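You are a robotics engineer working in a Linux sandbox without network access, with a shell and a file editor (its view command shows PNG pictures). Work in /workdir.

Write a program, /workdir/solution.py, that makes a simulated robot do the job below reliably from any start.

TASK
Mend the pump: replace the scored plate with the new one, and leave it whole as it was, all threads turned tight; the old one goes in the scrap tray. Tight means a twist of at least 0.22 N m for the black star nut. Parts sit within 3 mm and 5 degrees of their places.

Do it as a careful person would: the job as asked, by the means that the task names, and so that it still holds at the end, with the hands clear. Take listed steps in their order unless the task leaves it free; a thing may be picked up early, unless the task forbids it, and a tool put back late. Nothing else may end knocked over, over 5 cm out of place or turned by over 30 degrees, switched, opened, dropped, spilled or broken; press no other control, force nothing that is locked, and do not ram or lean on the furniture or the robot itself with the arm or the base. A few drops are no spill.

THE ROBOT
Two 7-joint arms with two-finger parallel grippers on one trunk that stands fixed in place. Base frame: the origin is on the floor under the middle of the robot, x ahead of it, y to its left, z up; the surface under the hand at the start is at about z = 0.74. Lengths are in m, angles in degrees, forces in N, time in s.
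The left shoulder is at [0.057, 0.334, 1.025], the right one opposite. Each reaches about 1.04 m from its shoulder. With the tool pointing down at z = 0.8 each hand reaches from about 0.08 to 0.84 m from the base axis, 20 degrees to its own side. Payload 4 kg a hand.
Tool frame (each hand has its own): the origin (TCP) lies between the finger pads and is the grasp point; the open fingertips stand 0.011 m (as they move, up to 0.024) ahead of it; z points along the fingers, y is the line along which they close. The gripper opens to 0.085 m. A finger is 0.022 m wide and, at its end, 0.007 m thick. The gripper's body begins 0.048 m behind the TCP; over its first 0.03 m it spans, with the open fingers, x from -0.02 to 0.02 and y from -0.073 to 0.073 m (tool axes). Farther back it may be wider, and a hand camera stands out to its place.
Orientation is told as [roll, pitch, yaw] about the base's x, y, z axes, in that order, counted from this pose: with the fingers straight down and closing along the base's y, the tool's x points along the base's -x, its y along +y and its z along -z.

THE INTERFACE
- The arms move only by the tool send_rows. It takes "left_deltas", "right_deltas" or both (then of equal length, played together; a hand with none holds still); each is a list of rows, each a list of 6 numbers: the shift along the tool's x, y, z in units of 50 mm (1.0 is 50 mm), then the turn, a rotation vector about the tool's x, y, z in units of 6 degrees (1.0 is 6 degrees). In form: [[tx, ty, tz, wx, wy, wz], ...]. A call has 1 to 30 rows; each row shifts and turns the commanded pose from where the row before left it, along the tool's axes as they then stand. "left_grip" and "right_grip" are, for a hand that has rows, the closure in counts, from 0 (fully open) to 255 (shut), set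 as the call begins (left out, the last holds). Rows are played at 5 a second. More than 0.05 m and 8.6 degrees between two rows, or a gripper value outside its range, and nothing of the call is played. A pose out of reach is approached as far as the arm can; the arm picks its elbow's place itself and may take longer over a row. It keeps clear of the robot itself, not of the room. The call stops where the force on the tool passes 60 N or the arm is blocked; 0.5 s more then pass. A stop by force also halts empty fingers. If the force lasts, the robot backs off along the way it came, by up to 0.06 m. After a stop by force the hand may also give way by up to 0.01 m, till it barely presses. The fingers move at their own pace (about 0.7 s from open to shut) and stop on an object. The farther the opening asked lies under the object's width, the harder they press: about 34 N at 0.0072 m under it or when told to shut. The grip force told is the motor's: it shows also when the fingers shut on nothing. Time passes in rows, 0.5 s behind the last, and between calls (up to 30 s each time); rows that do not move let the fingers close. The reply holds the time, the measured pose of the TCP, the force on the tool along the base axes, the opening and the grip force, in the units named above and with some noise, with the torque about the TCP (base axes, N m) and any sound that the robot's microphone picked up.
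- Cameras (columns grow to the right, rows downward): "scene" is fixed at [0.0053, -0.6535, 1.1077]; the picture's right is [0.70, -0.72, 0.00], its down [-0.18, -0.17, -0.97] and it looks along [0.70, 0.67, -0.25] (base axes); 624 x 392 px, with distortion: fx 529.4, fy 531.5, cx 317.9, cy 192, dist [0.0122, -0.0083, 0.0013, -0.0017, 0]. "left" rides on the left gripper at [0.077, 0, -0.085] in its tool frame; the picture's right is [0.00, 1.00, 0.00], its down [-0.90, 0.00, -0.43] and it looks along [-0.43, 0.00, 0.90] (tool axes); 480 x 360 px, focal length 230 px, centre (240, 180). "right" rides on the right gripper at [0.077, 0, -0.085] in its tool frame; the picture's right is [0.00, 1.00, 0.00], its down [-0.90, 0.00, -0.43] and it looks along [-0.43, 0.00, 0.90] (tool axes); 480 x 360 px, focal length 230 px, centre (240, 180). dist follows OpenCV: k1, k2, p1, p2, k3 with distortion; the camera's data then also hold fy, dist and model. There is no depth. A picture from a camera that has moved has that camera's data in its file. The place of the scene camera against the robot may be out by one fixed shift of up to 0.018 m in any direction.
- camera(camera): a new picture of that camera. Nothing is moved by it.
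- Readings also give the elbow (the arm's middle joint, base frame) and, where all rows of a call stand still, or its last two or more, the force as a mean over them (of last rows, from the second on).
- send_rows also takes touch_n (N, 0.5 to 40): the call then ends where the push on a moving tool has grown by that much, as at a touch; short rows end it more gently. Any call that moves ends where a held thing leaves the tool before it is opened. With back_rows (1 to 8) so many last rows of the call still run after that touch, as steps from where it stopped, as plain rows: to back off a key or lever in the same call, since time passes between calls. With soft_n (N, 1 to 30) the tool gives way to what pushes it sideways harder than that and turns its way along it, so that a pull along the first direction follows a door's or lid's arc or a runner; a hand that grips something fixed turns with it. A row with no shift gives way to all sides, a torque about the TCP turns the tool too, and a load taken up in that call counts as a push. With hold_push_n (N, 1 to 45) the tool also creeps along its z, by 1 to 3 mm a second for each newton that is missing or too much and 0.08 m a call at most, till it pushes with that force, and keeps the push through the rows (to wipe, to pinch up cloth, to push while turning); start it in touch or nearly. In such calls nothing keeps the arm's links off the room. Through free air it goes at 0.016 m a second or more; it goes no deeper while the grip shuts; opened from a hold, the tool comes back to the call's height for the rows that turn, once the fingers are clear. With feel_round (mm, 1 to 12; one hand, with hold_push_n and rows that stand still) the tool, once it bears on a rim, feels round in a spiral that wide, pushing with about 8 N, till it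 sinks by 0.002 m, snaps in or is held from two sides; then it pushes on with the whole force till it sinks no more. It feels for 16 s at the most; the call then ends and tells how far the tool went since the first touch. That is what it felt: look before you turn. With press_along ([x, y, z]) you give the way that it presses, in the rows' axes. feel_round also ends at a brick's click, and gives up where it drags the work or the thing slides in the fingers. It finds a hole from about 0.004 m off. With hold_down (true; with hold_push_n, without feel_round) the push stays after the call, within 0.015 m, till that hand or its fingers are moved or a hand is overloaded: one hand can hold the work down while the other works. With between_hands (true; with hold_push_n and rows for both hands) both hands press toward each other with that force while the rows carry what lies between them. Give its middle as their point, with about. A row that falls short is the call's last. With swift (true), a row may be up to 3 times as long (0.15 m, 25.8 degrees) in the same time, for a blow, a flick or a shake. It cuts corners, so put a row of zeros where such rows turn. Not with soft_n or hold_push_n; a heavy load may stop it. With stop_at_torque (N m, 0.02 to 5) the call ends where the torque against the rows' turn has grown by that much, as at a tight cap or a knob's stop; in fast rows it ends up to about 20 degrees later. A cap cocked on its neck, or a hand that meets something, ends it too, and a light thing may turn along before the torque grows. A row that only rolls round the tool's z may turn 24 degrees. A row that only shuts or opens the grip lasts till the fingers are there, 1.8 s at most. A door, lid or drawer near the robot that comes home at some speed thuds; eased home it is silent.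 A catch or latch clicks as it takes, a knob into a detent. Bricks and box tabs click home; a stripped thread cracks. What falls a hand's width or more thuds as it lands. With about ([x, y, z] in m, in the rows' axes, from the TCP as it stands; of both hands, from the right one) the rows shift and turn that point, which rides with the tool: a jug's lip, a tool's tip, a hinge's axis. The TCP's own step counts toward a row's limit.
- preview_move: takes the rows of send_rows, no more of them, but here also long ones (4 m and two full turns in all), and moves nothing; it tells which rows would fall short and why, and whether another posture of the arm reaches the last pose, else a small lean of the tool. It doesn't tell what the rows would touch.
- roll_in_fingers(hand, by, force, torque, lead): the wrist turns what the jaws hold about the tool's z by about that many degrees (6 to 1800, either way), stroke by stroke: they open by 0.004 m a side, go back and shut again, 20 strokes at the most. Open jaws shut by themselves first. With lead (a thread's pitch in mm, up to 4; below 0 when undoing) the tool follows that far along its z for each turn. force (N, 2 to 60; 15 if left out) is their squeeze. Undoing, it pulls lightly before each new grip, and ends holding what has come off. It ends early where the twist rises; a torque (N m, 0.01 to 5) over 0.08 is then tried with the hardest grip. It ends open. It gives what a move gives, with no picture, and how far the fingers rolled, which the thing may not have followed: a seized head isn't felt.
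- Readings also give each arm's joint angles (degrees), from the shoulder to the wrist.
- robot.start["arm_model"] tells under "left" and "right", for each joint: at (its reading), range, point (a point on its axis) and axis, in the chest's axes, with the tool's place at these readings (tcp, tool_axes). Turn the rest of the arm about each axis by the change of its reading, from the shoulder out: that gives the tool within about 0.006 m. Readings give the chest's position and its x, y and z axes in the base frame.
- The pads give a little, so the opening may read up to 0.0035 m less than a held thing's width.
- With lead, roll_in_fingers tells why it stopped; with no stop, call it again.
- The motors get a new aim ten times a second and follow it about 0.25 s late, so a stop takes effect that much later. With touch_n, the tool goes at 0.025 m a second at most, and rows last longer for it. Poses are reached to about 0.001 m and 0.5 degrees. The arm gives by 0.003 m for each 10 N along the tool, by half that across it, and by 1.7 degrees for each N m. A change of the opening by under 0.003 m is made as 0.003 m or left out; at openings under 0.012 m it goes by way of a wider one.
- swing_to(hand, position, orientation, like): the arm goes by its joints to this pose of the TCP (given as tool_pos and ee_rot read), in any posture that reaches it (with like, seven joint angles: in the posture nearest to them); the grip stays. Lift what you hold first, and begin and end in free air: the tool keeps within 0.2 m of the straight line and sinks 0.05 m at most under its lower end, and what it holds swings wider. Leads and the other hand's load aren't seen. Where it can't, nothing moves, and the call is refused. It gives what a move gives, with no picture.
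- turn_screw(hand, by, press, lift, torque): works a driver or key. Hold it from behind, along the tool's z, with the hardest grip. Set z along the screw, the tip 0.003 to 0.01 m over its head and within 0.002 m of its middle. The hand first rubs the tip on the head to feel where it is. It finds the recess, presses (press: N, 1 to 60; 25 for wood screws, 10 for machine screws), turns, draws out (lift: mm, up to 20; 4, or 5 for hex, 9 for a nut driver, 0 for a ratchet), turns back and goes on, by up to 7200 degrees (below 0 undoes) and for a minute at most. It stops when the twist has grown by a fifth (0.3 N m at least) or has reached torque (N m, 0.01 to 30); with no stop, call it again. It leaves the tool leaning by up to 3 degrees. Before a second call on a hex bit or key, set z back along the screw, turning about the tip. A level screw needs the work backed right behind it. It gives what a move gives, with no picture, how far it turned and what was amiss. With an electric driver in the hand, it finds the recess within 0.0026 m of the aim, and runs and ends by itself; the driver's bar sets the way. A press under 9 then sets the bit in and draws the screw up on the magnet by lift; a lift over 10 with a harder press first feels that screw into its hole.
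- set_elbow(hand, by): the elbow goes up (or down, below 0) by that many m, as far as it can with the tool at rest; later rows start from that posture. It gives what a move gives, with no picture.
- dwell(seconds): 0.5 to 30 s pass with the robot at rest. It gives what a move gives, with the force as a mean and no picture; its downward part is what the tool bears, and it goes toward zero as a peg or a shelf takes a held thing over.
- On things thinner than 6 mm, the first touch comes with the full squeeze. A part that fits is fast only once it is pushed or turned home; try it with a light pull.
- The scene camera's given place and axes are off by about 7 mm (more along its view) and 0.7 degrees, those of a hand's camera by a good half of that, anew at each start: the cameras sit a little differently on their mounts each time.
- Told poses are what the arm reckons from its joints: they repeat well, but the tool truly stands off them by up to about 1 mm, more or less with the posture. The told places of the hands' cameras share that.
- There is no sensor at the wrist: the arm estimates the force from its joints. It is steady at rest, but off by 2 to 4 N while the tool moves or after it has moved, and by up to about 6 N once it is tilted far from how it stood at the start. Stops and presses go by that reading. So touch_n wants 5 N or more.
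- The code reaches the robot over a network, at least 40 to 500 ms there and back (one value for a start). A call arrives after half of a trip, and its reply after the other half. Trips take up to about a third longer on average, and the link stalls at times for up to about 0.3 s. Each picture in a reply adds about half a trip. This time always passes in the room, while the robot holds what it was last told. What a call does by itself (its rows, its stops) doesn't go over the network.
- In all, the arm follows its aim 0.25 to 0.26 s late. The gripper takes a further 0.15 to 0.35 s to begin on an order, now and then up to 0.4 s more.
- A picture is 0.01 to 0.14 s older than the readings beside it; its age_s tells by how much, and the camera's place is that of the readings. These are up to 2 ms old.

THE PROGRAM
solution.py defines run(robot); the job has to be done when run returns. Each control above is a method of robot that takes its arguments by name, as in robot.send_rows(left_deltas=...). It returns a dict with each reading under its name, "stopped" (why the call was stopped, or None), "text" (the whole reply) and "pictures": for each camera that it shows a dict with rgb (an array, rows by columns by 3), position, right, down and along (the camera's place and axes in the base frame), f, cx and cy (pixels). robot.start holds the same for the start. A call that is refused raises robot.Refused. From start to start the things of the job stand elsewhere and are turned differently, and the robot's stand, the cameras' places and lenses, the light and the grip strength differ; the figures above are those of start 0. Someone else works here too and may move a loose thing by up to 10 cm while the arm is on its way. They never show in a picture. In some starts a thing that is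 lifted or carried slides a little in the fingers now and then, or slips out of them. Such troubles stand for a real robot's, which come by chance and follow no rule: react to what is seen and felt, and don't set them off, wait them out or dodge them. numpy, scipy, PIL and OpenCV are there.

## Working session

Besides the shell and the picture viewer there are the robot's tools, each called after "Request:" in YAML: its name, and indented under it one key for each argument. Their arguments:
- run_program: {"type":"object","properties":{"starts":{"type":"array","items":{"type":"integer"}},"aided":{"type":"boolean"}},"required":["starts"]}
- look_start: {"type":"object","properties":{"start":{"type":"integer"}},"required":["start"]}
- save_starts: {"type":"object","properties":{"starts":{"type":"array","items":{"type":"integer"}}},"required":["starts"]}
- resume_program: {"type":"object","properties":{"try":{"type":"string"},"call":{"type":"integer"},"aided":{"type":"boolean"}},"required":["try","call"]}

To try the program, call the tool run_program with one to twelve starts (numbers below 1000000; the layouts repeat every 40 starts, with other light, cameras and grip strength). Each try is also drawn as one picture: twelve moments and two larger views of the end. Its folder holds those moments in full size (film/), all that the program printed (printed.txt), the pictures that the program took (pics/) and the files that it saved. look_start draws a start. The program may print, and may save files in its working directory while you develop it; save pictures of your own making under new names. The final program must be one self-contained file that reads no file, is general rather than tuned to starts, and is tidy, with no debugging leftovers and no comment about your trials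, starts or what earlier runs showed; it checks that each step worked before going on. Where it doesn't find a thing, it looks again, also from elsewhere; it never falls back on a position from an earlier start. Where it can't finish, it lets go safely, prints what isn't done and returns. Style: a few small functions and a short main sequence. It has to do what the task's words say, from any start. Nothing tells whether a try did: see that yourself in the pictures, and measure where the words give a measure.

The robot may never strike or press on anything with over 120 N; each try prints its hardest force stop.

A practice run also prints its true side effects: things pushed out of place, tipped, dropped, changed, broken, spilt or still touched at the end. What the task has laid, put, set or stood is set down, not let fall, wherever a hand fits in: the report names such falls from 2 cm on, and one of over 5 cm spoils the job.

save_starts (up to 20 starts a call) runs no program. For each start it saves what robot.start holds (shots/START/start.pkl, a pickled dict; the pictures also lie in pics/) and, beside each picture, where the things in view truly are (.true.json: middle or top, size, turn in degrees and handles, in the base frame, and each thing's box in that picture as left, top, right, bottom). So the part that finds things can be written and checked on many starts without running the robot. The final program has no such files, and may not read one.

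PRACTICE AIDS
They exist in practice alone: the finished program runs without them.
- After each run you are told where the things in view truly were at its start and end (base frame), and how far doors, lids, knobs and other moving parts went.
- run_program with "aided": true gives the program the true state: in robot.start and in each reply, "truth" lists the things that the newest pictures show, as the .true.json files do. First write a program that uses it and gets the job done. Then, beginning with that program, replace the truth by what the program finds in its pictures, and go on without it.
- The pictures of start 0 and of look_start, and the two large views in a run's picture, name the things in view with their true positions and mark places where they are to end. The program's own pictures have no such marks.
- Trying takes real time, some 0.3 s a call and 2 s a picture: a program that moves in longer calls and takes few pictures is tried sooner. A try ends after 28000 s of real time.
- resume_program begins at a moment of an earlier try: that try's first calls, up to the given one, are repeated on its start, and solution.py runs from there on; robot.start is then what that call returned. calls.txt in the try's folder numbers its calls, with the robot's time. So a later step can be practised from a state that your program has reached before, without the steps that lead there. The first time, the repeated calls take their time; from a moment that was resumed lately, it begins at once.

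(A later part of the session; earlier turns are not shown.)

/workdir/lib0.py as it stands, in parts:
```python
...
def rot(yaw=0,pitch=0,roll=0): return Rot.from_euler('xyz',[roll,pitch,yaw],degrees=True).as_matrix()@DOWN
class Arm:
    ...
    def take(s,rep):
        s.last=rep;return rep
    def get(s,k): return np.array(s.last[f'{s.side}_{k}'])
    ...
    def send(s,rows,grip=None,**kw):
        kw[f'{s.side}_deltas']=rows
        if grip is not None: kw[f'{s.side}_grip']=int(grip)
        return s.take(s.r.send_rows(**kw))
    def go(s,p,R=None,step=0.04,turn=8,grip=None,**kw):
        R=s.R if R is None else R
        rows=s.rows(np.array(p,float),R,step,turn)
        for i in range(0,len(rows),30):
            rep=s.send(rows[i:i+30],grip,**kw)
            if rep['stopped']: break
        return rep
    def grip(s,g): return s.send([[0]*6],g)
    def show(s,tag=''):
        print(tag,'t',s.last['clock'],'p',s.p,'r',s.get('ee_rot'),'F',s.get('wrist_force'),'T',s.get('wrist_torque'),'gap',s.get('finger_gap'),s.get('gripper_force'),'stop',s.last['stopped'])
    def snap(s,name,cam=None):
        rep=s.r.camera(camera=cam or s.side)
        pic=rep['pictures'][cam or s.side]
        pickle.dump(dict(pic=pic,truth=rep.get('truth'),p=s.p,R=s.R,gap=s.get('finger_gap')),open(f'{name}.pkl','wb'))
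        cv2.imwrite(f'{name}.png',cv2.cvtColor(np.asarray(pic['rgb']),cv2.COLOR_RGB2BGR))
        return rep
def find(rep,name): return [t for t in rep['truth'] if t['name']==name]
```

```bash
cd /workdir; ls -R runs/003_start0 | head -80; cat runs/003_start0/calls.txt; cat > mont.py <<'E'
import sys
from PIL import Image, ImageDraw
def mont(files,out,cols=2,scale=2.0,crop=None):
    ims=[Image.open(f).convert('RGB') for f in files]
    if crop: ims=[i.crop(crop) for i in ims]
    w,h=int(ims[0].width*scale),int(ims[0].height*scale)
    rows=(len(ims)+cols-1)//cols
    W=Image.new('RGB',(w*cols,h*rows))
    for k,i in enumerate(ims):
        i=i.resize((w,h),Image.BICUBIC); ImageDraw.Draw(i).text((4,4),'/'.join(files[k].split('/')[-2:]),fill=(255,255,0))
        W.paste(i,((k%cols)*w,(k//cols)*h))
    W.save(out)
if __name__=='__main__':
    a=sys.argv[1:]
    crop=None
    if a[0].startswith('crop='): crop=tuple(map(int,a[0][5:].split(',')));a=a[1:]
    mont(a[3:],a[0],int(a[1]),float(a[2]),crop)
E
cd runs/003_start0; python3 ../../mont.py ../../v/a.png 2 2 leaf1.png leaf2.png leaf3.png leaf4.png;  python3 ../../mont.py ../../v/b.png 2 2 p1.png p2.png p3.png p5.png
```

```text
runs/003_start0:
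calls.txt
film
film.png
leaf1.pkl
leaf1.png
leaf2.pkl
leaf2.png
leaf3.pkl
leaf3.png
leaf4.pkl
leaf4.png
n1.pkl
n1.png
n2.pkl
n2.png
p1.pkl
p1.png
p2.pkl
p2.png
p3.pkl
p3.png
p4.pkl
p4.png
p5.pkl
p5.png
pics
printed.txt
solution.py

runs/003_start0/film:
00_0s.png
01_0s.png
02_6s.png
03_6s.png
04_11s.png
05_11s.png
06_18s.png
07_18s.png
08_25s.png
09_25s.png
10_25s.png
11_25s.png

runs/003_start0/pics:
000_left.json
000_left.png
000_right.json
000_right.png
000_scene.json
000_scene.png
002_left.json
002_left.png
004_left.json
004_left.png
007_left.json
007_left.png
009_left.json
009_left.png
011_left.json
011_left.png
014_left.json
014_left.png
016_left.json
016_left.png
018_left.json
018_left.png
021_left.json
021_left.png
024_left.json
024_left.png
027_left.json
027_left.png
1 2.2 s send_rows
2 2.5 s camera
3 4.0 s send_rows
4 4.2 s camera
5 5.7 s send_rows
6 6.0 s camera
7 7.8 s send_rows
8 8.1 s camera
9 9.9 s send_rows
10 10.1 s camera
11 11.4 s send_rows
12 11.6 s camera
13 13.3 s send_rows
14 13.6 s camera
15 15.7 s send_rows
16 16.0 s camera
17 18.5 s send_rows
18 18.8 s camera
19 21.0 s send_rows
20 22.7 s send_rows
21 22.9 s camera
22 24.8 s send_rows
23 25.1 s camera
```

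View /workdir/v/a.png

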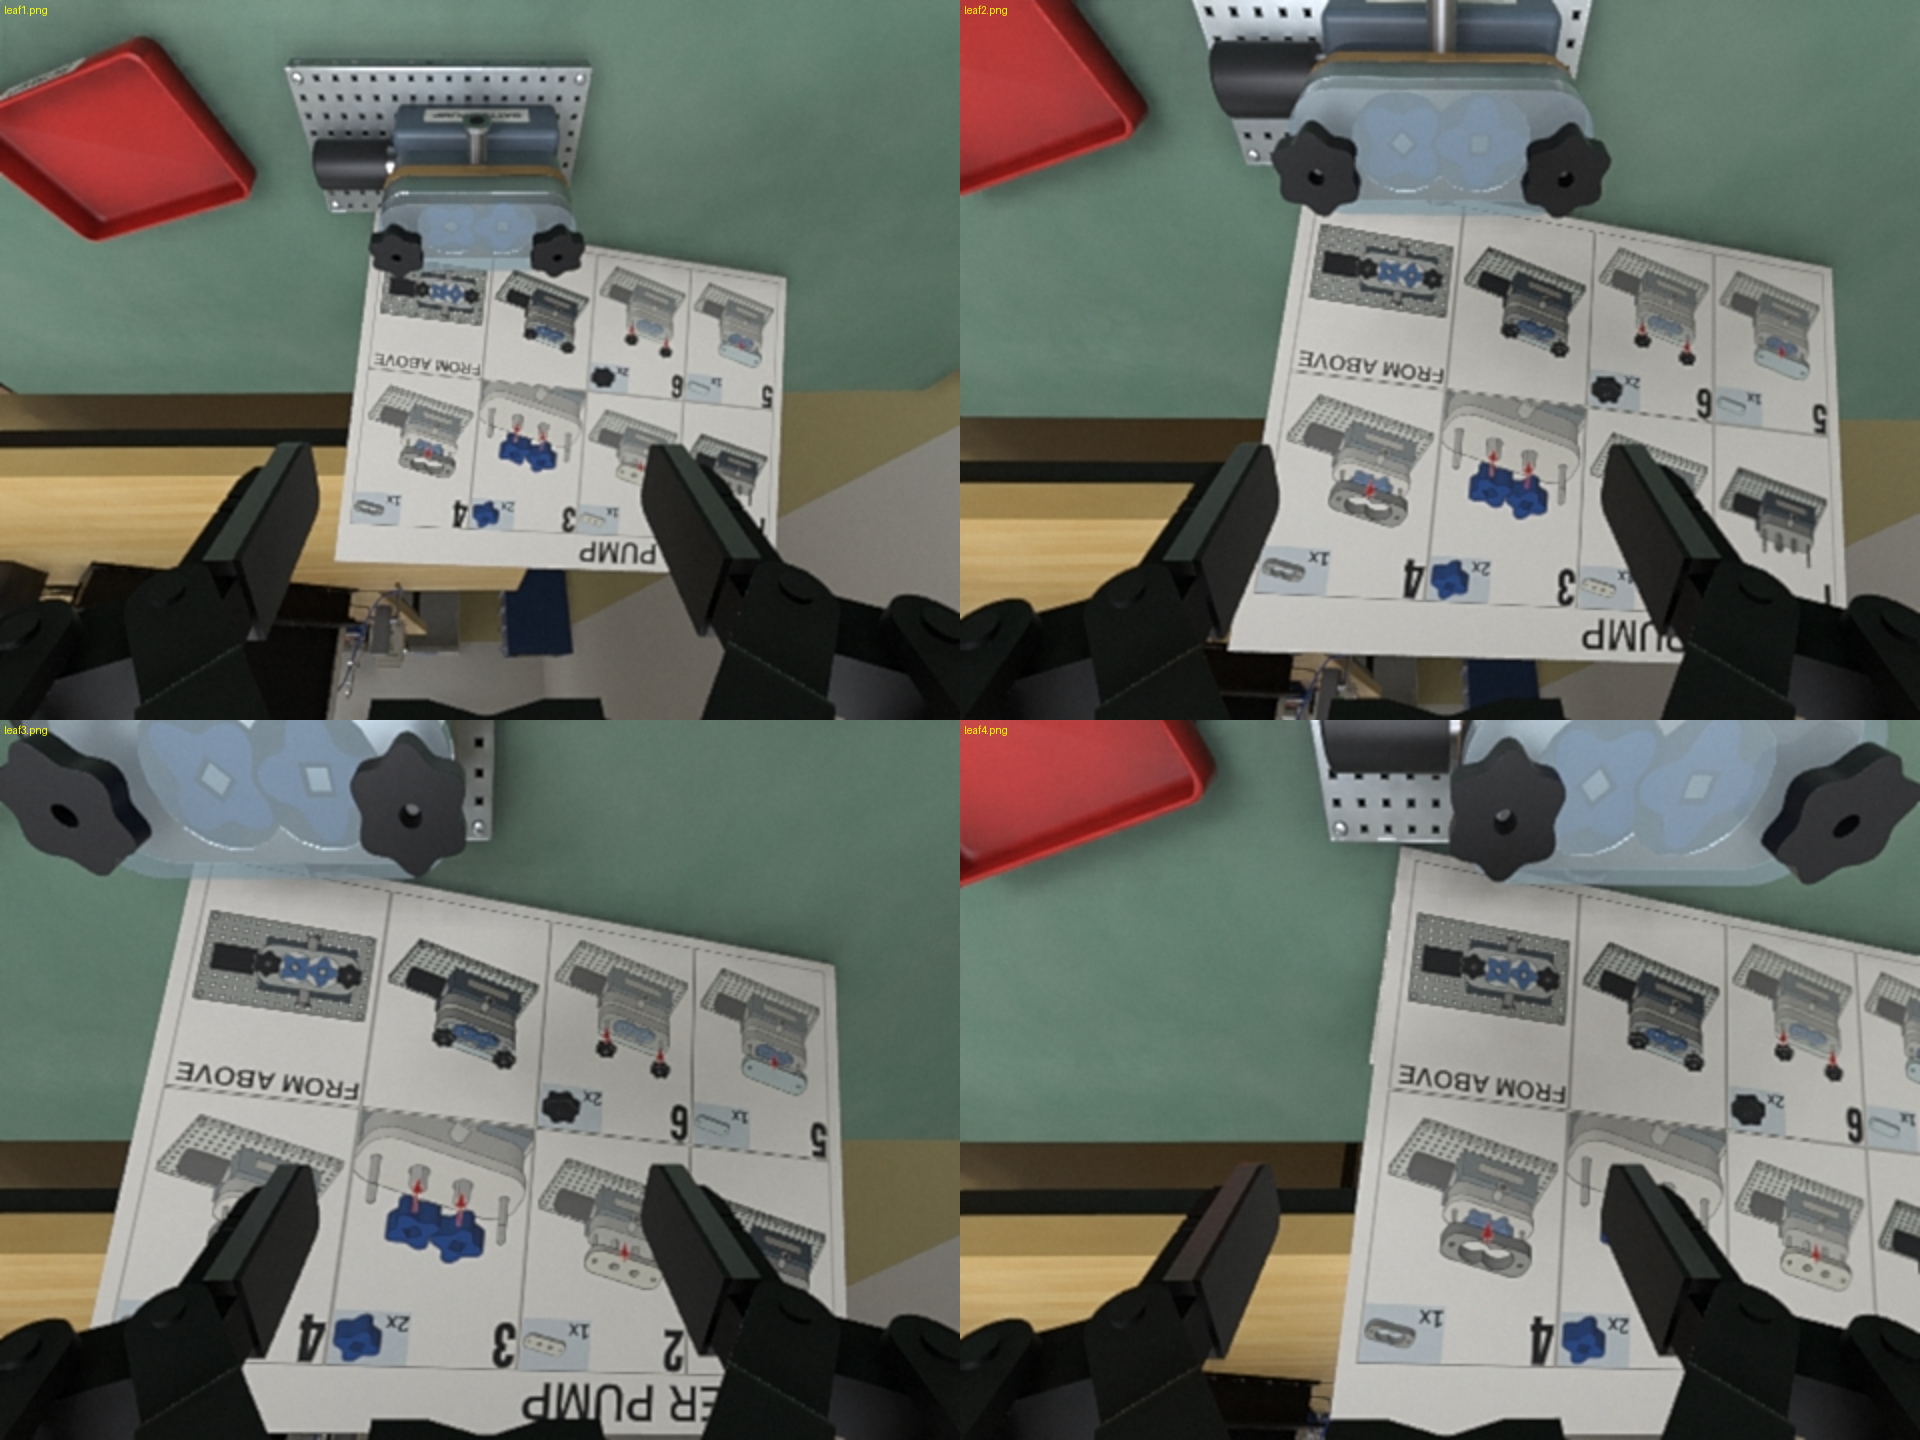

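View /workdir/v/b.png

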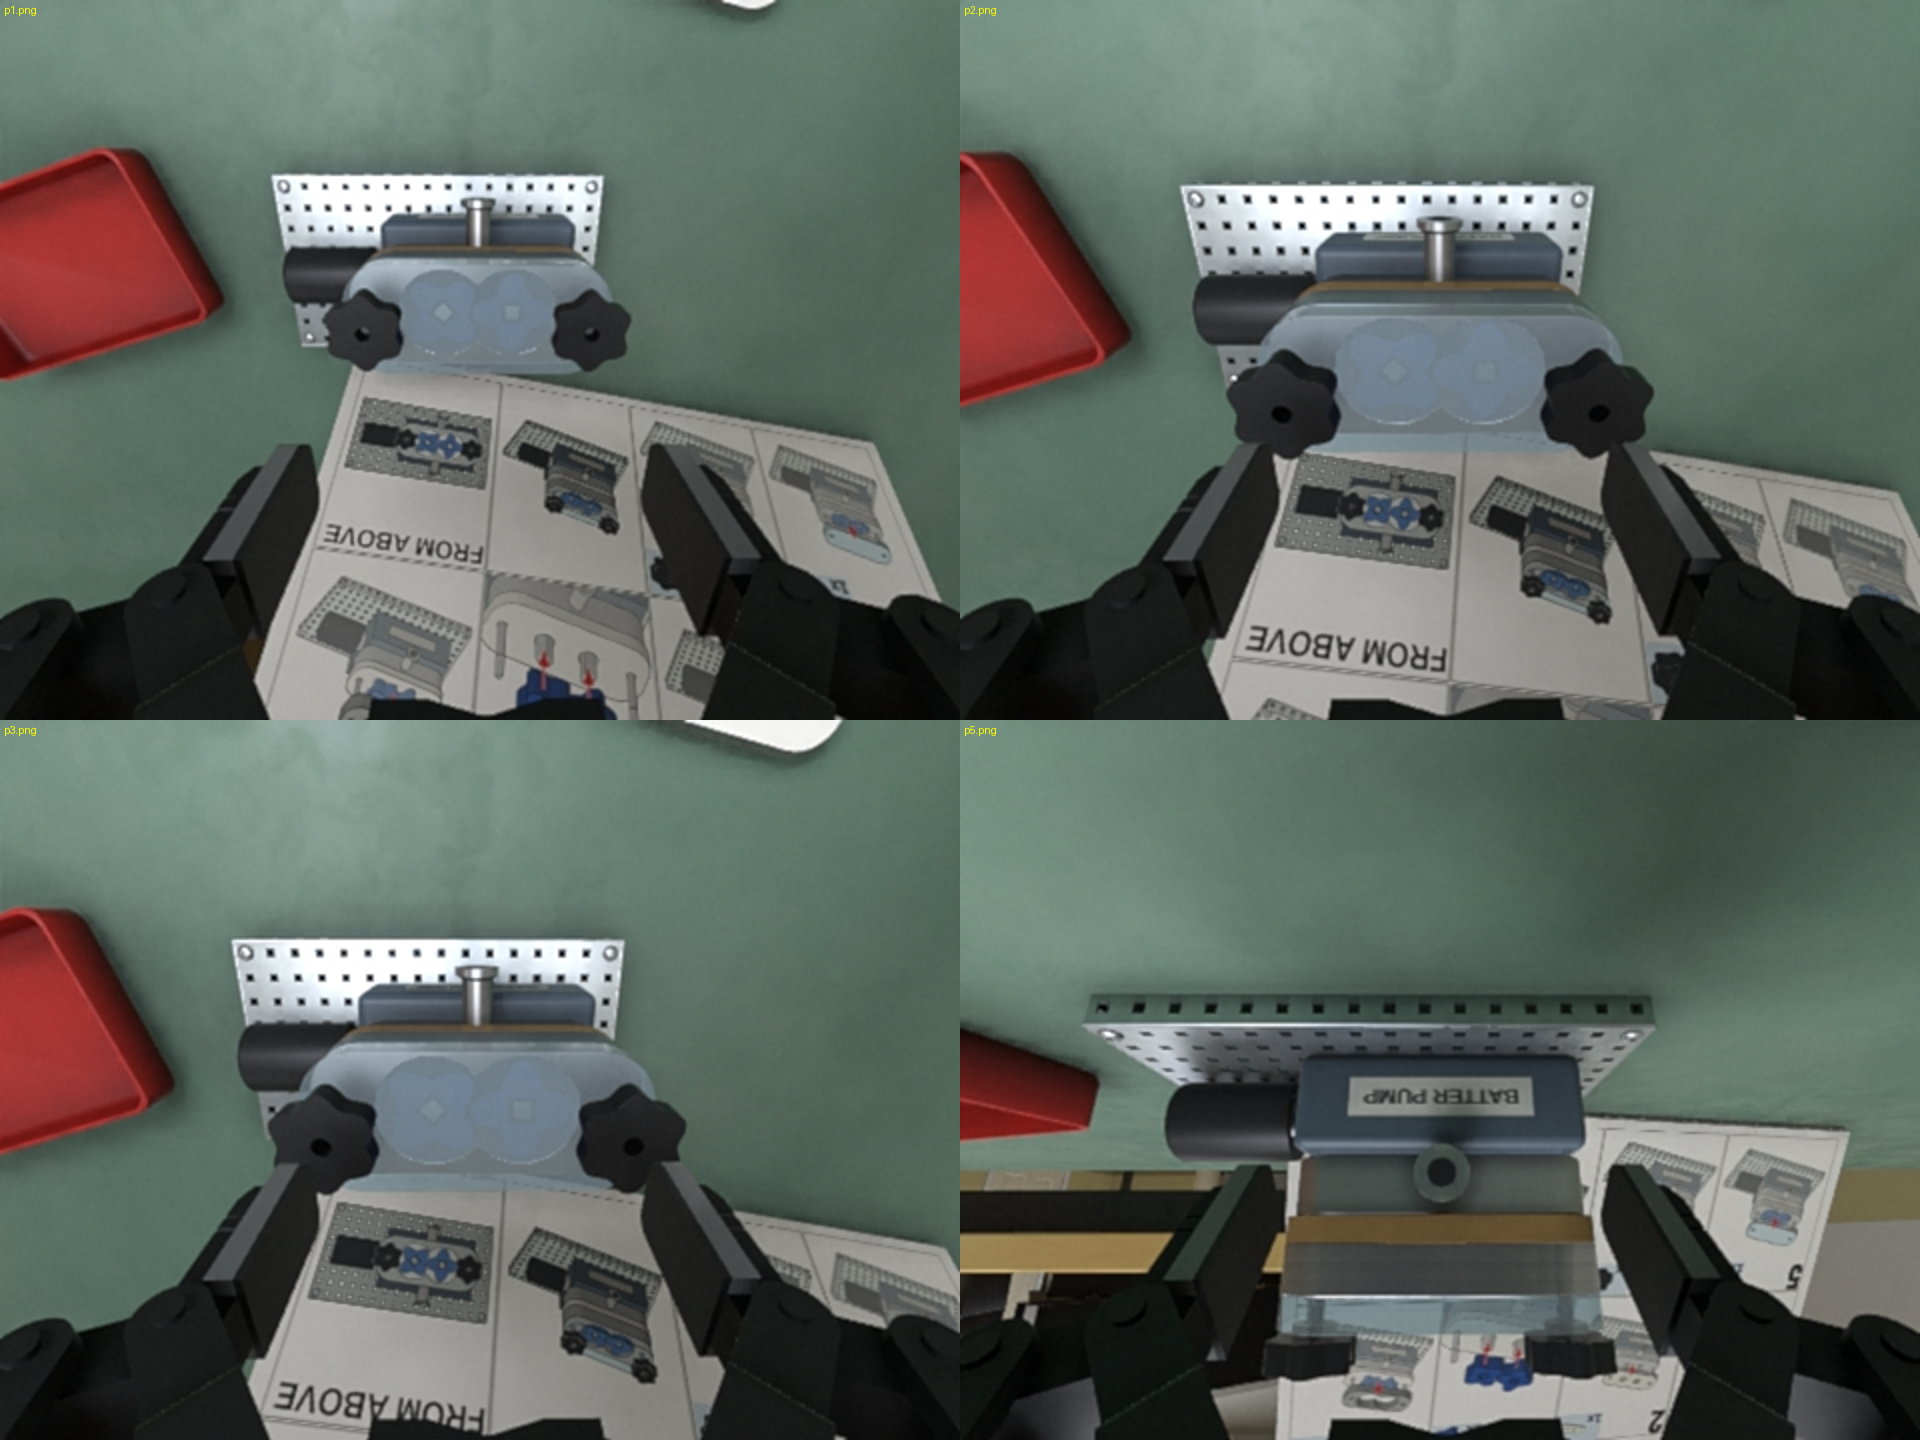

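```bash
cd /workdir; cat lib0.py > solution.py; cat >> solution.py <<'E'
def run(robot):
    np.set_printoptions(suppress=True,precision=4)
    L=Arm(robot,'left')
    L.go([0.6,0.12,0.95],rot(90));L.show()
    print(L.last['text'])
    for i in range(2): L.send([[0]*6]);L.show('zero')
    for i in range(4): L.send([[0.01,0,0,0,0,0]]);L.show('x+.5mm')
    for i in range(4): L.send([[-0.01,0,0,0,0,0]]);L.show('x-.5mm')
    for i in range(3): L.send([[0,0.01,0,0,0,0]]);L.show('y+.5mm')
    for i in range(3): L.send([[0,-0.01,0,0,0,0]]);L.show('y-.5mm')
    for i in range(2): L.send([[0,0,0,0.05,0,0]]);L.show('wx+.3')
    for i in range(2): L.send([[0,0,0,-0.05,0,0]]);L.show('wx-.3')
    for p in ([0.69,0.02,0.9],[0.69,-0.03,0.88],[0.69,-0.08,0.83],[0.77,0.236,0.76]):
        print(p,robot.preview_move(left_deltas=L.rows(np.array(p),rot(90),step=1))['text'])
    L.go([0.69,0.12,0.90],rot(90));L.show();L.snap('a1')
    for g in (50,100,128,150,200,255,100):
        L.grip(g);L.show(f'g{g}')
    L.go([0.69,0.12,0.872],rot(90),step=0.01);L.show();L.snap('a2')
    for i in range(4):
        rep=L.take(robot.roll_in_fingers(hand='left',by=-720,lead=-1.0,force=30));print(rep['text'],find(rep,'black star nut'));
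        rep=L.snap(f'r{i}');print(find(rep,'black star nut'))
        if L.get('gripper_force')>5: break
E
```

```text
(no output)
```

Request:
run_program:
  starts: [0]
  aided: true

```text
start 0: the program ran to its end; ended at 278 s after 44 calls; force stops 0; side effects: pump nut0 is still touched; picture: runs/004_start0/film.png
truly, at the start (base frame, m): new plate middle [0.512, 0.179, 0.745], turned 77.0 degrees; blue rotor middle [0.69, 0.087, 0.834], turned -90.0 degrees; blue rotor middle [0.69, 0.053, 0.834], turned -45.0 degrees; steel rotor housing middle [0.69, 0.07, 0.834], turned -90.0 degrees; clear pump cover middle [0.69, 0.07, 0.849], turned -90.0 degrees; black star nut middle [0.69, 0.12, 0.863], turned -90.0 degrees; black star nut middle [0.69, 0.02, 0.863], turned -90.0 degrees; scored plate middle [0.69, 0.07, 0.82], turned -90.0 degrees; pump scrap top [0.692, -0.203, 0.744], turned -73.0 degrees; scrap tray middle [0.692, -0.203, 0.755], turned -73.0 degrees
truly, at the end (base frame, m): new plate middle [0.512, 0.179, 0.745], turned 77.0 degrees; blue rotor middle [0.69, 0.087, 0.834], turned -90.0 degrees; blue rotor middle [0.69, 0.053, 0.834], turned -45.0 degrees; steel rotor housing middle [0.69, 0.07, 0.834], turned -90.0 degrees; clear pump cover middle [0.69, 0.07, 0.849], turned -90.0 degrees; black star nut middle [0.69, 0.12, 0.874], turned 150.0 degrees; black star nut middle [0.69, 0.02, 0.863], turned -90.0 degrees; scored plate middle [0.69, 0.07, 0.82], turned -90.0 degrees; pump scrap top [0.692, -0.203, 0.744], turned -73.0 degrees; batter pump leaflet middle [0.889, 0.168, 0.873], turned -101.0 degrees; scrap tray middle [0.692, -0.203, 0.755], turned -73.0 degrees
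, -13.6, 79.4, -102.6]
left_elbow: [0.384, 0.1871, 1.2523]
right_tool_pos: [0.4931, -0.229, 1.0592]
right_ee_rot: [0.0, 0.0, 0.0]
right_wrist_force: [1.0, -0.3, 0.7]
right_mean force: [1.02, -0.31, 0.68]
right_wrist_torque: [0.12, 0.29, -0.03]
right_finger_gap: 0.0853
right_gripper_force: 0.0
right_joint angles: [-25.8, 32.5, -67.4, 79.9, 29.8, 86.8, 140.3]
right_elbow: [0.2549, -0.435, 1.383]
chest position: [0.0, -0.0001, 1.0249]
chest axes: [[1.0, 0.0, 0.0], [0.0, 1.0, 0.0], [0.0, 0.0, 1.0]]
fingers rolled: -720.0
strokes: 5 [{'name': 'black star nut', 'centre': [0.69, 0.12, 0.869], 'size': [0.034, 0.032, 0.016], 'yaw': -89.0, 'tilt': 0, 'foot_top_z': [0.861, 0.877]}, {'name': 'black star nut', 'centre': [0.69, 0.02, 0.863], 'size': [0.034, 0.032, 0.016], 'yaw': -90.0, 'tilt': 0, 'foot_top_z': [0.855, 0.871]}]
[{'name': 'black star nut', 'centre': [0.69, 0.12, 0.869], 'size': [0.034, 0.032, 0.016], 'yaw': -89.0, 'tilt': 0, 'foot_top_z': [0.861, 0.877]}, {'name': 'black star nut', 'centre': [0.69, 0.02, 0.863], 'size': [0.034, 0.032, 0.016], 'yaw': -90.0, 'tilt': 0, 'foot_top_z': [0.855, 0.871]}]
clock: 277.3
left_tool_pos: [0.6896, 0.1197, 0.8924]
left_ee_rot: [1.2, -0.2, -30.0]
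left_wrist_force: [-0.8, -0.1, -0.2]
left_wrist_torque: [-0.03, 0.09, 0.14]
left_finger_gap: 0.0324
left_gripper_force: 33.7
left_joint angles: [28.1, 57.8, 28.5, 44.0, -23.0, 81.7, -158.8]
left_elbow: [0.3791, 0.1669, 1.2459]
right_tool_pos: [0.4931, -0.229, 1.0592]
right_ee_rot: [0.0, 0.0, 0.0]
right_wrist_force: [0.9, -0.3, 0.8]
right_wrist_torque: [0.18, 0.26, 0.01]
right_finger_gap: 0.0853
right_gripper_force: 0.0
right_joint angles: [-25.8, 32.5, -67.3, 79.9, 29.8, 86.8, 140.3]
right_elbow: [0.2549, -0.435, 1.383]
chest position: [0.0, -0.0001, 1.0249]
chest axes: [[1.0, 0.0, 0.0], [0.0, 1.0, 0.0], [0.0, 0.0, 1.0]]
fingers rolled: -240.0
strokes: 2
stopped: it has come off its thread and is still held [{'name': 'black star nut', 'centre': [0.69, 0.12, 0.874], 'size': [0.034, 0.032, 0.016], 'yaw': 150.0, 'tilt': 2, 'foot_top_z': [0.866, 0.883]}, {'name': 'black star nut', 'centre': [0.69, 0.02, 0.863], 'size': [0.034, 0.032, 0.016], 'yaw': -90.0, 'tilt': 0, 'foot_top_z': [0.855, 0.871]}]
[{'name': 'black star nut', 'centre': [0.69, 0.12, 0.874], 'size': [0.034, 0.032, 0.016], 'yaw': 150.0, 'tilt': 2, 'foot_top_z': [0.866, 0.883]}, {'name': 'black star nut', 'centre': [0.69, 0.02, 0.863], 'size': [0.034, 0.032, 0.016], 'yaw': -90.0, 'tilt': 0, 'foot_top_z': [0.855, 0.871]}]
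```

```bash
cd /workdir; d=$(ls -d runs/* | tail -1); echo $d; grep -v '^right_\|^chest' $d/printed.txt
```

```text
runs/004_start0
 t 3.1 p [0.6    0.1195 0.95  ] r [ 0.  -0.3 90.1] F [1.  0.2 1.6] T [-0.19  0.19  0.15] gap 0.0853 0.1 stop None
clock: 3.1
left_tool_pos: [0.6, 0.1195, 0.95]
left_ee_rot: [0.0, -0.3, 90.1]
left_wrist_force: [1.0, 0.2, 1.6]
left_wrist_torque: [-0.19, 0.19, 0.15]
left_finger_gap: 0.0853
left_gripper_force: 0.1
left_joint angles: [3.4, 47.0, -40.5, 62.9, 29.1, 79.5, 50.4]
left_elbow: [0.365, 0.3189, 1.315]
left joints allow a turn about the tool's z of: [140.0, -260.0]
zero t 4.0 p [0.5999 0.1198 0.95  ] r [-0.1 -0.3 89.9] F [1.4 0.4 0.9] T [-0.06  0.21  0.27] gap 0.0853 0.0 stop None
zero t 5.0 p [0.5999 0.1198 0.95  ] r [-0.1 -0.3 89.9] F [1.3 0.4 1. ] T [-0.06  0.2   0.28] gap 0.0853 0.0 stop None
x+.5mm t 6.0 p [0.5999 0.1198 0.95  ] r [-0.1 -0.3 89.9] F [1.3 0.4 1.1] T [-0.06  0.19  0.28] gap 0.0853 0.0 stop None
x+.5mm t 7.0 p [0.5998 0.1182 0.95  ] r [-0.1 -0.3 89.9] F [ 0.4 -0.1 -0.5] T [-0.01  0.    0.36] gap 0.0853 0.0 stop None
x+.5mm t 7.9 p [0.5998 0.1183 0.9499] r [-0.1 -0.3 89.9] F [ 0.4 -0.2 -0.3] T [0.   0.01 0.37] gap 0.0853 0.0 stop None
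x+.5mm t 8.8 p [0.5999 0.1183 0.95  ] r [-0.1 -0.3 89.9] F [ 0.4  0.  -0.4] T [-0.02  0.01  0.36] gap 0.0853 0.1 stop None
x-.5mm t 9.8 p [0.5998 0.1183 0.95  ] r [-0.1 -0.3 89.9] F [ 0.3 -0.1 -0.5] T [-0.01 -0.01  0.37] gap 0.0853 0.0 stop None
x-.5mm t 10.8 p [0.5998 0.1183 0.95  ] r [-0.1 -0.3 89.9] F [ 0.4  0.  -0.4] T [-0.04  0.01  0.37] gap 0.0853 0.0 stop None
x-.5mm t 11.7 p [0.5999 0.1198 0.9498] r [-0.1 -0.3 89.9] F [0.4 0.7 0.2] T [-0.21  0.13  0.26] gap 0.0853 0.0 stop None
x-.5mm t 12.7 p [0.5999 0.1197 0.9499] r [-0.1 -0.3 89.9] F [0.4 0.9 0.1] T [-0.25  0.13  0.25] gap 0.0853 0.0 stop None
y+.5mm t 13.7 p [0.5999 0.1197 0.9499] r [-0.1 -0.3 89.9] F [0.5 0.9 0.2] T [-0.24  0.13  0.25] gap 0.0853 0.0 stop None
y+.5mm t 14.7 p [0.5986 0.12   0.95  ] r [-0.1 -0.3 89.9] F [0.9 0.2 0.7] T [-0.13  0.2   0.13] gap 0.0853 0.0 stop None
y+.5mm t 15.6 p [0.5987 0.12   0.9498] r [-0.1 -0.3 89.9] F [0.9 0.  0.6] T [-0.13  0.2   0.14] gap 0.0853 0.1 stop None
y-.5mm t 16.5 p [0.5986 0.12   0.9499] r [-0.1 -0.3 89.9] F [0.8 0.1 0.7] T [-0.15  0.18  0.13] gap 0.0853 0.1 stop None
y-.5mm t 17.5 p [0.5994 0.1198 0.9497] r [ 0.  -0.3 89.9] F [-0.1  0.2 -0.6] T [-0.11 -0.03  0.1 ] gap 0.0853 0.0 stop None
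y-.5mm t 18.5 p [0.5995 0.1198 0.9503] r [-0.1 -0.3 89.9] F [0.7 0.4 0.1] T [-0.09  0.02  0.13] gap 0.0853 0.1 stop None
wx+.3 t 19.5 p [0.5992 0.1199 0.9503] r [-0.4  0.  89.9] F [ 0.5 -0.2  2. ] T [ 0.02 -0.03  0.25] gap 0.0853 0.0 stop None
wx+.3 t 20.4 p [0.5994 0.1198 0.9503] r [-0.4  0.1 89.9] F [ 0.5 -0.3  2. ] T [ 0.02 -0.04  0.25] gap 0.0853 0.1 stop None
wx-.3 t 21.4 p [0.5994 0.1198 0.9503] r [-0.4  0.1 89.9] F [ 0.4 -0.4  1.9] T [ 0.03 -0.04  0.25] gap 0.0853 0.1 stop None
wx-.3 t 22.4 p [0.5996 0.1197 0.9502] r [-0.1 -0.3 89.9] F [0.8 1.  0.6] T [-0.05  0.06  0.12] gap 0.0853 0.0 stop None
[0.69, 0.02, 0.9] every row is in reach
[0.69, -0.03, 0.88] left hand would fall short: row 1 (row 1: joint 4 at its end (1 is at the shoulder); short by 0.011 m and 0.0 degrees; no clear posture reaches the last pose from here; it does with the tool turned by [0.0, -15.0, 0.0] degrees about the base axes)
[0.69, -0.08, 0.83] left hand would fall short: row 1 (row 1: joint 4 at its end (1 is at the shoulder); short by 0.036 m and 0.0 degrees; no clear posture reaches the last pose from here; it does with the tool turned by [-11.0, -11.0, 0.0] degrees about the base axes)
[0.77, 0.236, 0.76] every row is in reach
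 t 24.8 p [0.6902 0.1196 0.9001] r [ 0.2  0.4 90. ] F [1.5 1.1 1.3] T [-0.18  0.34  0.21] gap 0.0853 0.0 stop None
g50 t 26.5 p [0.6898 0.1203 0.9   ] r [ 0.   0.3 90. ] F [ 1.3  0.4 -0.3] T [-0.03  0.33  0.15] gap 0.0684 0.1 stop None
g100 t 27.9 p [0.6898 0.1203 0.9   ] r [ 0.   0.3 90. ] F [ 1.3  0.5 -0.3] T [-0.05  0.33  0.14] gap 0.0526 0.0 stop None
g128 t 29.0 p [0.6898 0.1203 0.8999] r [ 0.   0.3 90. ] F [ 1.4  0.5 -0.4] T [-0.05  0.35  0.13] gap 0.0425 0.0 stop None
g150 t 30.2 p [0.6898 0.1203 0.8999] r [ 0.   0.3 90. ] F [ 1.4  0.4 -0.4] T [-0.04  0.34  0.15] gap 0.0353 0.0 stop None
g200 t 31.7 p [0.6898 0.1203 0.9   ] r [ 0.   0.3 90. ] F [ 1.5  0.4 -0.4] T [-0.04  0.37  0.15] gap 0.0184 0.0 stop None
g255 t 33.3 p [0.6898 0.1203 0.9   ] r [ 0.   0.3 90. ] F [ 1.4  0.5 -0.4] T [-0.04  0.34  0.15] gap 0.0 25.0 stop None
g100 t 35.1 p [0.6898 0.1203 0.8999] r [ 0.   0.3 90. ] F [ 1.5  0.4 -0.4] T [-0.04  0.36  0.14] gap 0.0526 0.0 stop None
 t 36.5 p [0.6902 0.1199 0.8744] r [ 0.   0.1 90. ] F [0.  1.5 4. ] T [-0.26  0.37  0.29] gap 0.0529 1.0 stop None
clock: 108.4
left_tool_pos: [0.6903, 0.12, 0.8809]
left_ee_rot: [0.0, -0.1, -90.5]
left_wrist_force: [1.4, -0.4, 0.2]
left_mean force: [1.41, -0.43, 0.14]
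left_wrist_torque: [0.01, 0.23, 0.14]
left_finger_gap: 0.0479
left_gripper_force: 0.0
left_joint angles: [21.6, 57.6, 10.2, 43.6, -8.8, 79.3, -104.0]
left_elbow: [0.3931, 0.204, 1.2489]
fingers rolled: -720.0
strokes: 6 [{'name': 'black star nut', 'centre': [0.69, 0.12, 0.865], 'size': [0.034, 0.032, 0.016], 'yaw': -90.0, 'tilt': 0, 'foot_top_z': [0.857, 0.873]}, {'name': 'black star nut', 'centre': [0.69, 0.02, 0.863], 'size': [0.034, 0.032, 0.016], 'yaw': -90.0, 'tilt': 0, 'foot_top_z': [0.855, 0.871]}]
[{'name': 'black star nut', 'centre': [0.69, 0.12, 0.865], 'size': [0.034, 0.032, 0.016], 'yaw': -90.0, 'tilt': 0, 'foot_top_z': [0.857, 0.873]}, {'name': 'black star nut', 'centre': [0.69, 0.02, 0.863], 'size': [0.034, 0.032, 0.016], 'yaw': -90.0, 'tilt': 0, 'foot_top_z': [0.855, 0.871]}]
clock: 181.7
left_tool_pos: [0.69, 0.1198, 0.8841]
left_ee_rot: [1.0, -0.1, -90.1]
left_wrist_force: [0.7, 1.1, -1.0]
left_mean force: [0.51, 1.32, -0.57]
left_wrist_torque: [-0.08, 0.27, 0.3]
left_finger_gap: 0.0479
left_gripper_force: 0.1
left_joint angles: [23.8, 56.7, 15.6, 45.5, -13.1, 78.1, -102.4]
left_elbow: [0.3852, 0.1929, 1.2548]
fingers rolled: -720.0
strokes: 5 [{'name': 'black star nut', 'centre': [0.69, 0.12, 0.867], 'size': [0.034, 0.032, 0.016], 'yaw': -89.0, 'tilt': 0, 'foot_top_z': [0.859, 0.875]}, {'name': 'black star nut', 'centre': [0.69, 0.02, 0.863], 'size': [0.034, 0.032, 0.016], 'yaw': -90.0, 'tilt': 0, 'foot_top_z': [0.855, 0.871]}]
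[{'name': 'black star nut', 'centre': [0.69, 0.12, 0.867], 'size': [0.034, 0.032, 0.016], 'yaw': -89.0, 'tilt': 0, 'foot_top_z': [0.859, 0.875]}, {'name': 'black star nut', 'centre': [0.69, 0.02, 0.863], 'size': [0.034, 0.032, 0.016], 'yaw': -90.0, 'tilt': 0, 'foot_top_z': [0.855, 0.871]}]
clock: 255.8
left_tool_pos: [0.69, 0.1201, 0.8865]
left_ee_rot: [0.9, 1.1, -90.0]
left_wrist_force: [1.4, 0.2, 0.8]
left_mean force: [1.27, -0.17, 0.58]
left_wrist_torque: [0.03, 0.13, 0.11]
left_finger_gap: 0.0479
left_gripper_force: 0.0
left_joint angles: [24.7, 57.1, 17.5, 44.5, -13.6, 79.4, -102.6]
left_elbow: [0.384, 0.1871, 1.2523]
fingers rolled: -720.0
strokes: 5 [{'name': 'black star nut', 'centre': [0.69, 0.12, 0.869], 'size': [0.034, 0.032, 0.016], 'yaw': -89.0, 'tilt': 0, 'foot_top_z': [0.861, 0.877]}, {'name': 'black star nut', 'centre': [0.69, 0.02, 0.863], 'size': [0.034, 0.032, 0.016], 'yaw': -90.0, 'tilt': 0, 'foot_top_z': [0.855, 0.871]}]
[{'name': 'black star nut', 'centre': [0.69, 0.12, 0.869], 'size': [0.034, 0.032, 0.016], 'yaw': -89.0, 'tilt': 0, 'foot_top_z': [0.861, 0.877]}, {'name': 'black star nut', 'centre': [0.69, 0.02, 0.863], 'size': [0.034, 0.032, 0.016], 'yaw': -90.0, 'tilt': 0, 'foot_top_z': [0.855, 0.871]}]
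clock: 277.3
left_tool_pos: [0.6896, 0.1197, 0.8924]
left_ee_rot: [1.2, -0.2, -30.0]
left_wrist_force: [-0.8, -0.1, -0.2]
left_wrist_torque: [-0.03, 0.09, 0.14]
left_finger_gap: 0.0324
left_gripper_force: 33.7
left_joint angles: [28.1, 57.8, 28.5, 44.0, -23.0, 81.7, -158.8]
left_elbow: [0.3791, 0.1669, 1.2459]
fingers rolled: -240.0
strokes: 2
stopped: it has come off its thread and is still held [{'name': 'black star nut', 'centre': [0.69, 0.12, 0.874], 'size': [0.034, 0.032, 0.016], 'yaw': 150.0, 'tilt': 2, 'foot_top_z': [0.866, 0.883]}, {'name': 'black star nut', 'centre': [0.69, 0.02, 0.863], 'size': [0.034, 0.032, 0.016], 'yaw': -90.0, 'tilt': 0, 'foot_top_z': [0.855, 0.871]}]
[{'name': 'black star nut', 'centre': [0.69, 0.12, 0.874], 'size': [0.034, 0.032, 0.016], 'yaw': 150.0, 'tilt': 2, 'foot_top_z': [0.866, 0.883]}, {'name': 'black star nut', 'centre': [0.69, 0.02, 0.863], 'size': [0.034, 0.032, 0.016], 'yaw': -90.0, 'tilt': 0, 'foot_top_z': [0.855, 0.871]}]
```

```bash
cd /workdir; cat > lib0.py <<'E'
import numpy as np, cv2, pickle, json, time
from scipy.spatial.transform import Rotation as Rot
np.set_printoptions(suppress=True,precision=4,linewidth=200)
DOWN=np.diag([-1.,1.,-1.])
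def rot(yaw=0,pitch=0,roll=0): return Rot.from_euler('xyz',[roll,pitch,yaw],degrees=True).as_matrix()@DOWN
def tip(gap):
    s=0.635-(0.0853-gap)/0.1144
    return 0.011+0.0572*(np.sqrt(1-s*s)-0.773)
def cnt(gap): return int(np.clip(255*(0.0853-gap)/0.0853,0,255))
class Arm:
    def __init__(s,robot,side):
        s.r=robot;s.side=side;s.last=robot.start;s.sync()
    def sync(s): s.cp,s.cR=s.p,s.R
    def take(s,rep):
        s.last=rep;s.sync();return rep
    def get(s,k): return np.array(s.last[f'{s.side}_{k}'])
    @property
    def p(s): return s.get('tool_pos')
    @property
    def R(s):
        r=s.get('ee_rot');return rot(r[2],r[1],r[0])
    def rows(s,p,R,step=0.04,turn=8):
        p0,R0=s.cp,s.cR
        rv=Rot.from_matrix(R0.T@R).as_rotvec()
        n=int(max(1,np.ceil(np.linalg.norm(p-p0)/step),np.ceil(np.degrees(np.linalg.norm(rv))/turn)))
        out=[]
        for i in range(n):
            Ri=R0@Rot.from_rotvec(rv*i/n).as_matrix()
            out.append([*(Ri.T@(p-p0)/n/0.05),*(np.degrees(rv)/n/6)])
        return [[float(x) for x in r] for r in out]
    def send(s,rows,grip=None,**kw):
        kw[f'{s.side}_deltas']=rows
        if grip is not None: kw[f'{s.side}_grip']=int(grip)
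        s.last=s.r.send_rows(**kw)
        return s.last
    def go(s,p,R=None,step=0.04,turn=8,grip=None,**kw):
        R=s.cR if R is None else R
        p=np.array(p,float)
        rows=s.rows(p,R,step,turn)
        for i in range(0,len(rows),30):
            rep=s.send(rows[i:i+30],grip,**kw)
            if rep['stopped']: break
        s.cp,s.cR=p,R
        if rep['stopped'] or np.linalg.norm(s.p-p)>0.004: s.sync()
        return rep
    def by(s,d,**kw): return s.go(s.cp+np.array(d),**kw)
    def grip(s,g): return s.send([[0]*6],g)
    def show(s,tag=''):
        print(tag,'t',s.last['clock'],'p',s.p,'r',s.get('ee_rot'),'F',s.get('wrist_force'),'T',s.get('wrist_torque'),'gap',s.get('finger_gap'),s.get('gripper_force'),'stop',s.last['stopped'],s.last.get('sound',''))
    def snap(s,name,cam=None):
        rep=s.r.camera(camera=cam or s.side)
        pic=rep['pictures'][cam or s.side]
        pickle.dump(dict(pic=pic,truth=rep.get('truth'),p=s.p,R=s.R,gap=s.get('finger_gap')),open(f'{name}.pkl','wb'))
        cv2.imwrite(f'{name}.png',cv2.cvtColor(np.asarray(pic['rgb']),cv2.COLOR_RGB2BGR))
        return rep
def find(rep,name): return [t for t in rep['truth'] if t['name']==name] 
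def tr(rep,name): return [(t['centre'],t['yaw'],t['tilt']) for t in find(rep,name)]
def extra(rep): return {k:v for k,v in rep.items() if not k.startswith(('left','right','chest','text','truth','pictures'))}
E
cat lib0.py > solution.py; cat >> solution.py <<'E'
def put(L,xy,z,name,opening,yaw=90):
    L.go([*xy,z+0.02],rot(yaw));L.show('above')
    L.go([*xy,z-0.005],touch_n=6,step=0.003);L.show('down')
    L.grip(cnt(opening));L.by([0,0,0.03]);print(tr(L.snap(name+'_t1'),name));
    L.go([xy[0],xy[1]+0.04,0.80],rot(90,0,-20),grip=0);L.snap(name+'_t2')
    L.go([xy[0],xy[1]+0.04,0.90],rot(90))
def views(L,n):
    L.go([0.66,0.10,0.90],rot(90),grip=0)
    L.go([0.69,0.07,0.895],rot(90));L.snap(n+'_1')
    L.go([0.69,0.11,0.88],rot(90,0,-25));L.snap(n+'_2')
    L.go([0.66,0.07,0.90],rot(0,-25));L.snap(n+'_3')
    L.go([0.69,0.07,0.895],rot(90))
def run(robot):
    L=Arm(robot,'left')
    t0=time.time()
    for k,y in enumerate((0.12,0.02)):
        L.go([0.66,0.1,0.93],rot(90),grip=cnt(0.05))
        L.go([0.69,y,0.90],rot(90));L.snap(f'nut{k}_0')
        L.go([0.69,y,0.881],step=0.01);L.show()
        for i in range(4):
            rep=L.take(robot.roll_in_fingers(hand='left',by=-1800,lead=-1.0,force=30));print(extra(rep),tr(rep,'black star nut'));L.show()
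            if L.get('gripper_force')>5: break
        L.snap(f'nut{k}_1')
        L.by([0,0,0.008],step=0.004);L.show();print(tr(L.snap(f'nut{k}_2'),'black star nut'))
        L.go([0.66,0.1,0.91],rot(45))
        put(L,(0.40,0.0+0.08*k),0.765,'black star nut',0.05)
    print('real',time.time()-t0)
    views(L,'s_cover')
    for name,zb,xy in (('clear pump cover',0.843,(0.40,0.36)),('steel rotor housing',0.825,(0.53,0.36))):
        L.go([0.69,0.07,0.895],rot(90),grip=cnt(0.07))
        L.go([0.69,0.07,zb+0.002+tip(0.054)],step=0.01);L.show()
        L.grip(255);L.show('gripped');L.snap(name+'_g0')
        L.by([0,0,0.045],step=0.004);L.show('lifted');print(tr(L.snap(name+'_g1'),name))
        L.go([0.55,0.2,0.90]);L.snap(name+'_g2')
        put(L,xy,0.763,name,0.07)
        views(L,'s_after_'+name[:5])
    for k,(y,xy) in enumerate(((0.087,(0.50,0.06)),(0.053,(0.50,-0.02)))):
        name='blue rotor'
        L.go([0.69,y,0.895],rot(90),grip=cnt(0.055))
        L.go([0.69,y,0.825+0.002+tip(0.035)],step=0.01);L.show()
        L.grip(255);L.show('gripped');L.snap(f'rotor{k}_g0')
        L.by([0,0,0.045],step=0.004);L.show('lifted');print(tr(L.snap(f'rotor{k}_g1'),name))
        L.go([0.55,0.1,0.90]);L.snap(f'rotor{k}_g2')
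        put(L,xy,0.765,name,0.055)
    views(L,'s_plate')
    name,zb,xy='scored plate',0.815,(0.63,0.36)
    L.go([0.69,0.07,0.895],rot(90),grip=cnt(0.07))
    L.go([0.69,0.07,zb+0.002+tip(0.054)],step=0.01);L.show()
    L.grip(255);L.show('gripped');L.snap(name+'_g0')
    L.by([0,0,0.06],step=0.004);L.show('lifted');print(tr(L.snap(name+'_g1'),name))
    L.go([0.55,0.2,0.90]);L.snap(name+'_g2')
    put(L,xy,0.763,name,0.07)
    views(L,'s_bare')
    L.go([0.60,0.07,0.84],rot(0,-55));L.snap('s_bare_side')
    L.go([0.5,0.18,1.0],rot(0,10));L.snap('overview');L.snap('scene','scene')
    print('real',time.time()-t0)
E
```

```text
(no output)
```

Request:
run_program:
  starts: [0]
  aided: true

```text
start 0: the program ran to its end; ended at 474 s after 169 calls; force stops 0; side effects: none; picture: runs/005_start0/film.png
truly, at the start (base frame, m): new plate middle [0.512, 0.179, 0.745], turned 77.0 degrees; blue rotor middle [0.69, 0.087, 0.834], turned -90.0 degrees; blue rotor middle [0.69, 0.053, 0.834], turned -45.0 degrees; steel rotor housing middle [0.69, 0.07, 0.834], turned -90.0 degrees; clear pump cover middle [0.69, 0.07, 0.849], turned -90.0 degrees; black star nut middle [0.69, 0.12, 0.863], turned -90.0 degrees; black star nut middle [0.69, 0.02, 0.863], turned -90.0 degrees; scored plate middle [0.69, 0.07, 0.82], turned -90.0 degrees; pump scrap top [0.692, -0.203, 0.744], turned -73.0 degrees; scrap tray middle [0.692, -0.203, 0.755], turned -73.0 degrees
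truly, at the end (base frame, m): new plate middle [0.512, 0.179, 0.745], turned 77.0 degrees; blue rotor middle [0.69, 0.087, 0.834], turned -90.0 degrees; blue rotor middle [0.69, 0.053, 0.834], turned -45.0 degrees; steel rotor housing middle [0.69, 0.07, 0.834], turned -90.0 degrees; clear pump cover middle [0.69, 0.07, 0.849], turned -90.0 degrees; black star nut middle [0.408, 0.009, 0.748], turned 4.0 degrees; black star nut middle [0.69, 0.02, 0.863], turned -95.0 degrees; scored plate middle [0.69, 0.07, 0.82], turned -90.0 degrees; pump scrap top [0.692, -0.203, 0.744], turned -73.0 degrees; scrap tray middle [0.692, -0.203, 0.755], turned -73.0 degrees; batter pump leaflet middle [0.889, 0.168, 0.873], turned -101.0 degrees
, 0)]
 t 362.9 p [0.6934 0.0863 0.8609] r [ -3.4 -22.7  13.5] F [ 5.8 -1.1 14.5] T [-0.34  0.29  0.16] gap 0.0637 4.7 stop None 
gripped t 368.7 p [0.6934 0.0864 0.8609] r [ -3.4 -22.7  13.4] F [ 5.7 -0.6 14.6] T [-0.36  0.31  0.14] gap 0.0637 4.4 stop None 
lifted t 371.4 p [0.69   0.0861 0.8817] r [ -3.2 -22.7  13.1] F [-0.1  0.6  6.7] T [-0.44  0.34  0.1 ] gap 0.0 27.3 stop stopped in row 7 (left hand): the held thing left the tool; the commanded pose is now the measured one 
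[([0.69, 0.087, 0.834], -90.0, 0), ([0.69, 0.053, 0.834], -45.0, 0)]
above t 375.1 p [0.5429 0.0947 0.8801] r [ -4.4 -19.3  24.4] F [0.5 1.3 0.3] T [-0.26  0.25  0.27] gap 0.0 27.6 stop None 
down t 385.7 p [0.4967 0.0604 0.7753] r [ -4.5 -19.   21.7] F [ 0.5  1.8 -0.2] T [-0.26  0.22  0.11] gap 0.0 27.7 stop None 
[([0.69, 0.087, 0.834], -90.0, 0), ([0.69, 0.053, 0.834], -45.0, 0)]
 t 394.5 p [0.5054 0.0594 0.7826] r [ -4.4 -19.   21.3] F [ 0.9  1.1 -0.4] T [-0.26  0.07  0.14] gap 0.0551 0.1 stop None 
gripped t 396.0 p [0.5053 0.0594 0.7825] r [ -4.4 -19.1  21.3] F [ 0.9  1.1 -0.4] T [-0.24  0.06  0.15] gap 0.0 25.8 stop None 
lifted t 399.1 p [0.5046 0.0573 0.8148] r [ -4.4 -19.1  20.8] F [-0.1  1.   0.4] T [0.02 0.   0.18] gap 0.0 25.7 stop None 
[([0.69, 0.087, 0.834], -90.0, 0), ([0.69, 0.053, 0.834], -45.0, 0)]
above t 404.0 p [0.5474 0.0934 0.895 ] r [ -4.6 -18.2  23.9] F [0.3 0.1 0.4] T [-0.04  0.14  0.36] gap 0.0 25.4 stop None 
down t 418.4 p [0.488  0.0153 0.7996] r [ -3.  -17.6  14.1] F [-0.5  0.2  0.4] T [-0.01  0.04  0.09] gap 0.0 25.2 stop None 
[([0.69, 0.087, 0.834], -90.0, 0), ([0.69, 0.053, 0.834], -45.0, 0)]
 t 436.0 p [0.6746 0.0667 0.8782] r [ -3.6 -22.2  12.9] F [-3.8 -2.3 11.1] T [-0.5  -0.09  0.01] gap 0.0731 5.2 stop None 
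gripped t 437.7 p [0.675  0.0724 0.8816] r [ -2.7 -22.4  13.2] F [-5.4  4.3 17. ] T [-0.09  0.38  0.07] gap 0.0 27.2 stop None 
lifted t 439.7 p [0.6755 0.0702 0.8826] r [ -2.5 -22.2  12.6] F [0.8 0.8 0.8] T [-0.24  0.12  0.03] gap 0.0 27.4 stop None 
[([0.69, 0.07, 0.82], -90.0, 0)]
above t 444.4 p [0.5833 0.2677 0.8509] r [ -5.2 -12.4  46. ] F [ 1.2  0.6 -0.2] T [-0.1   0.06  0.45] gap 0.0 27.0 stop None 
down t 454.9 p [0.6249 0.3521 0.7663] r [ -5.2 -12.3  45.9] F [0.6 0.9 1.1] T [-0.06  0.05  0.2 ] gap 0.0 26.9 stop stopped in row 15 (left hand): the force on the tool changed by as much as was asked; the commanded pose now lies on the row's line, as far along as the tool got 
[([0.69, 0.07, 0.82], -90.0, 0)]
real 504.8819742202759
```

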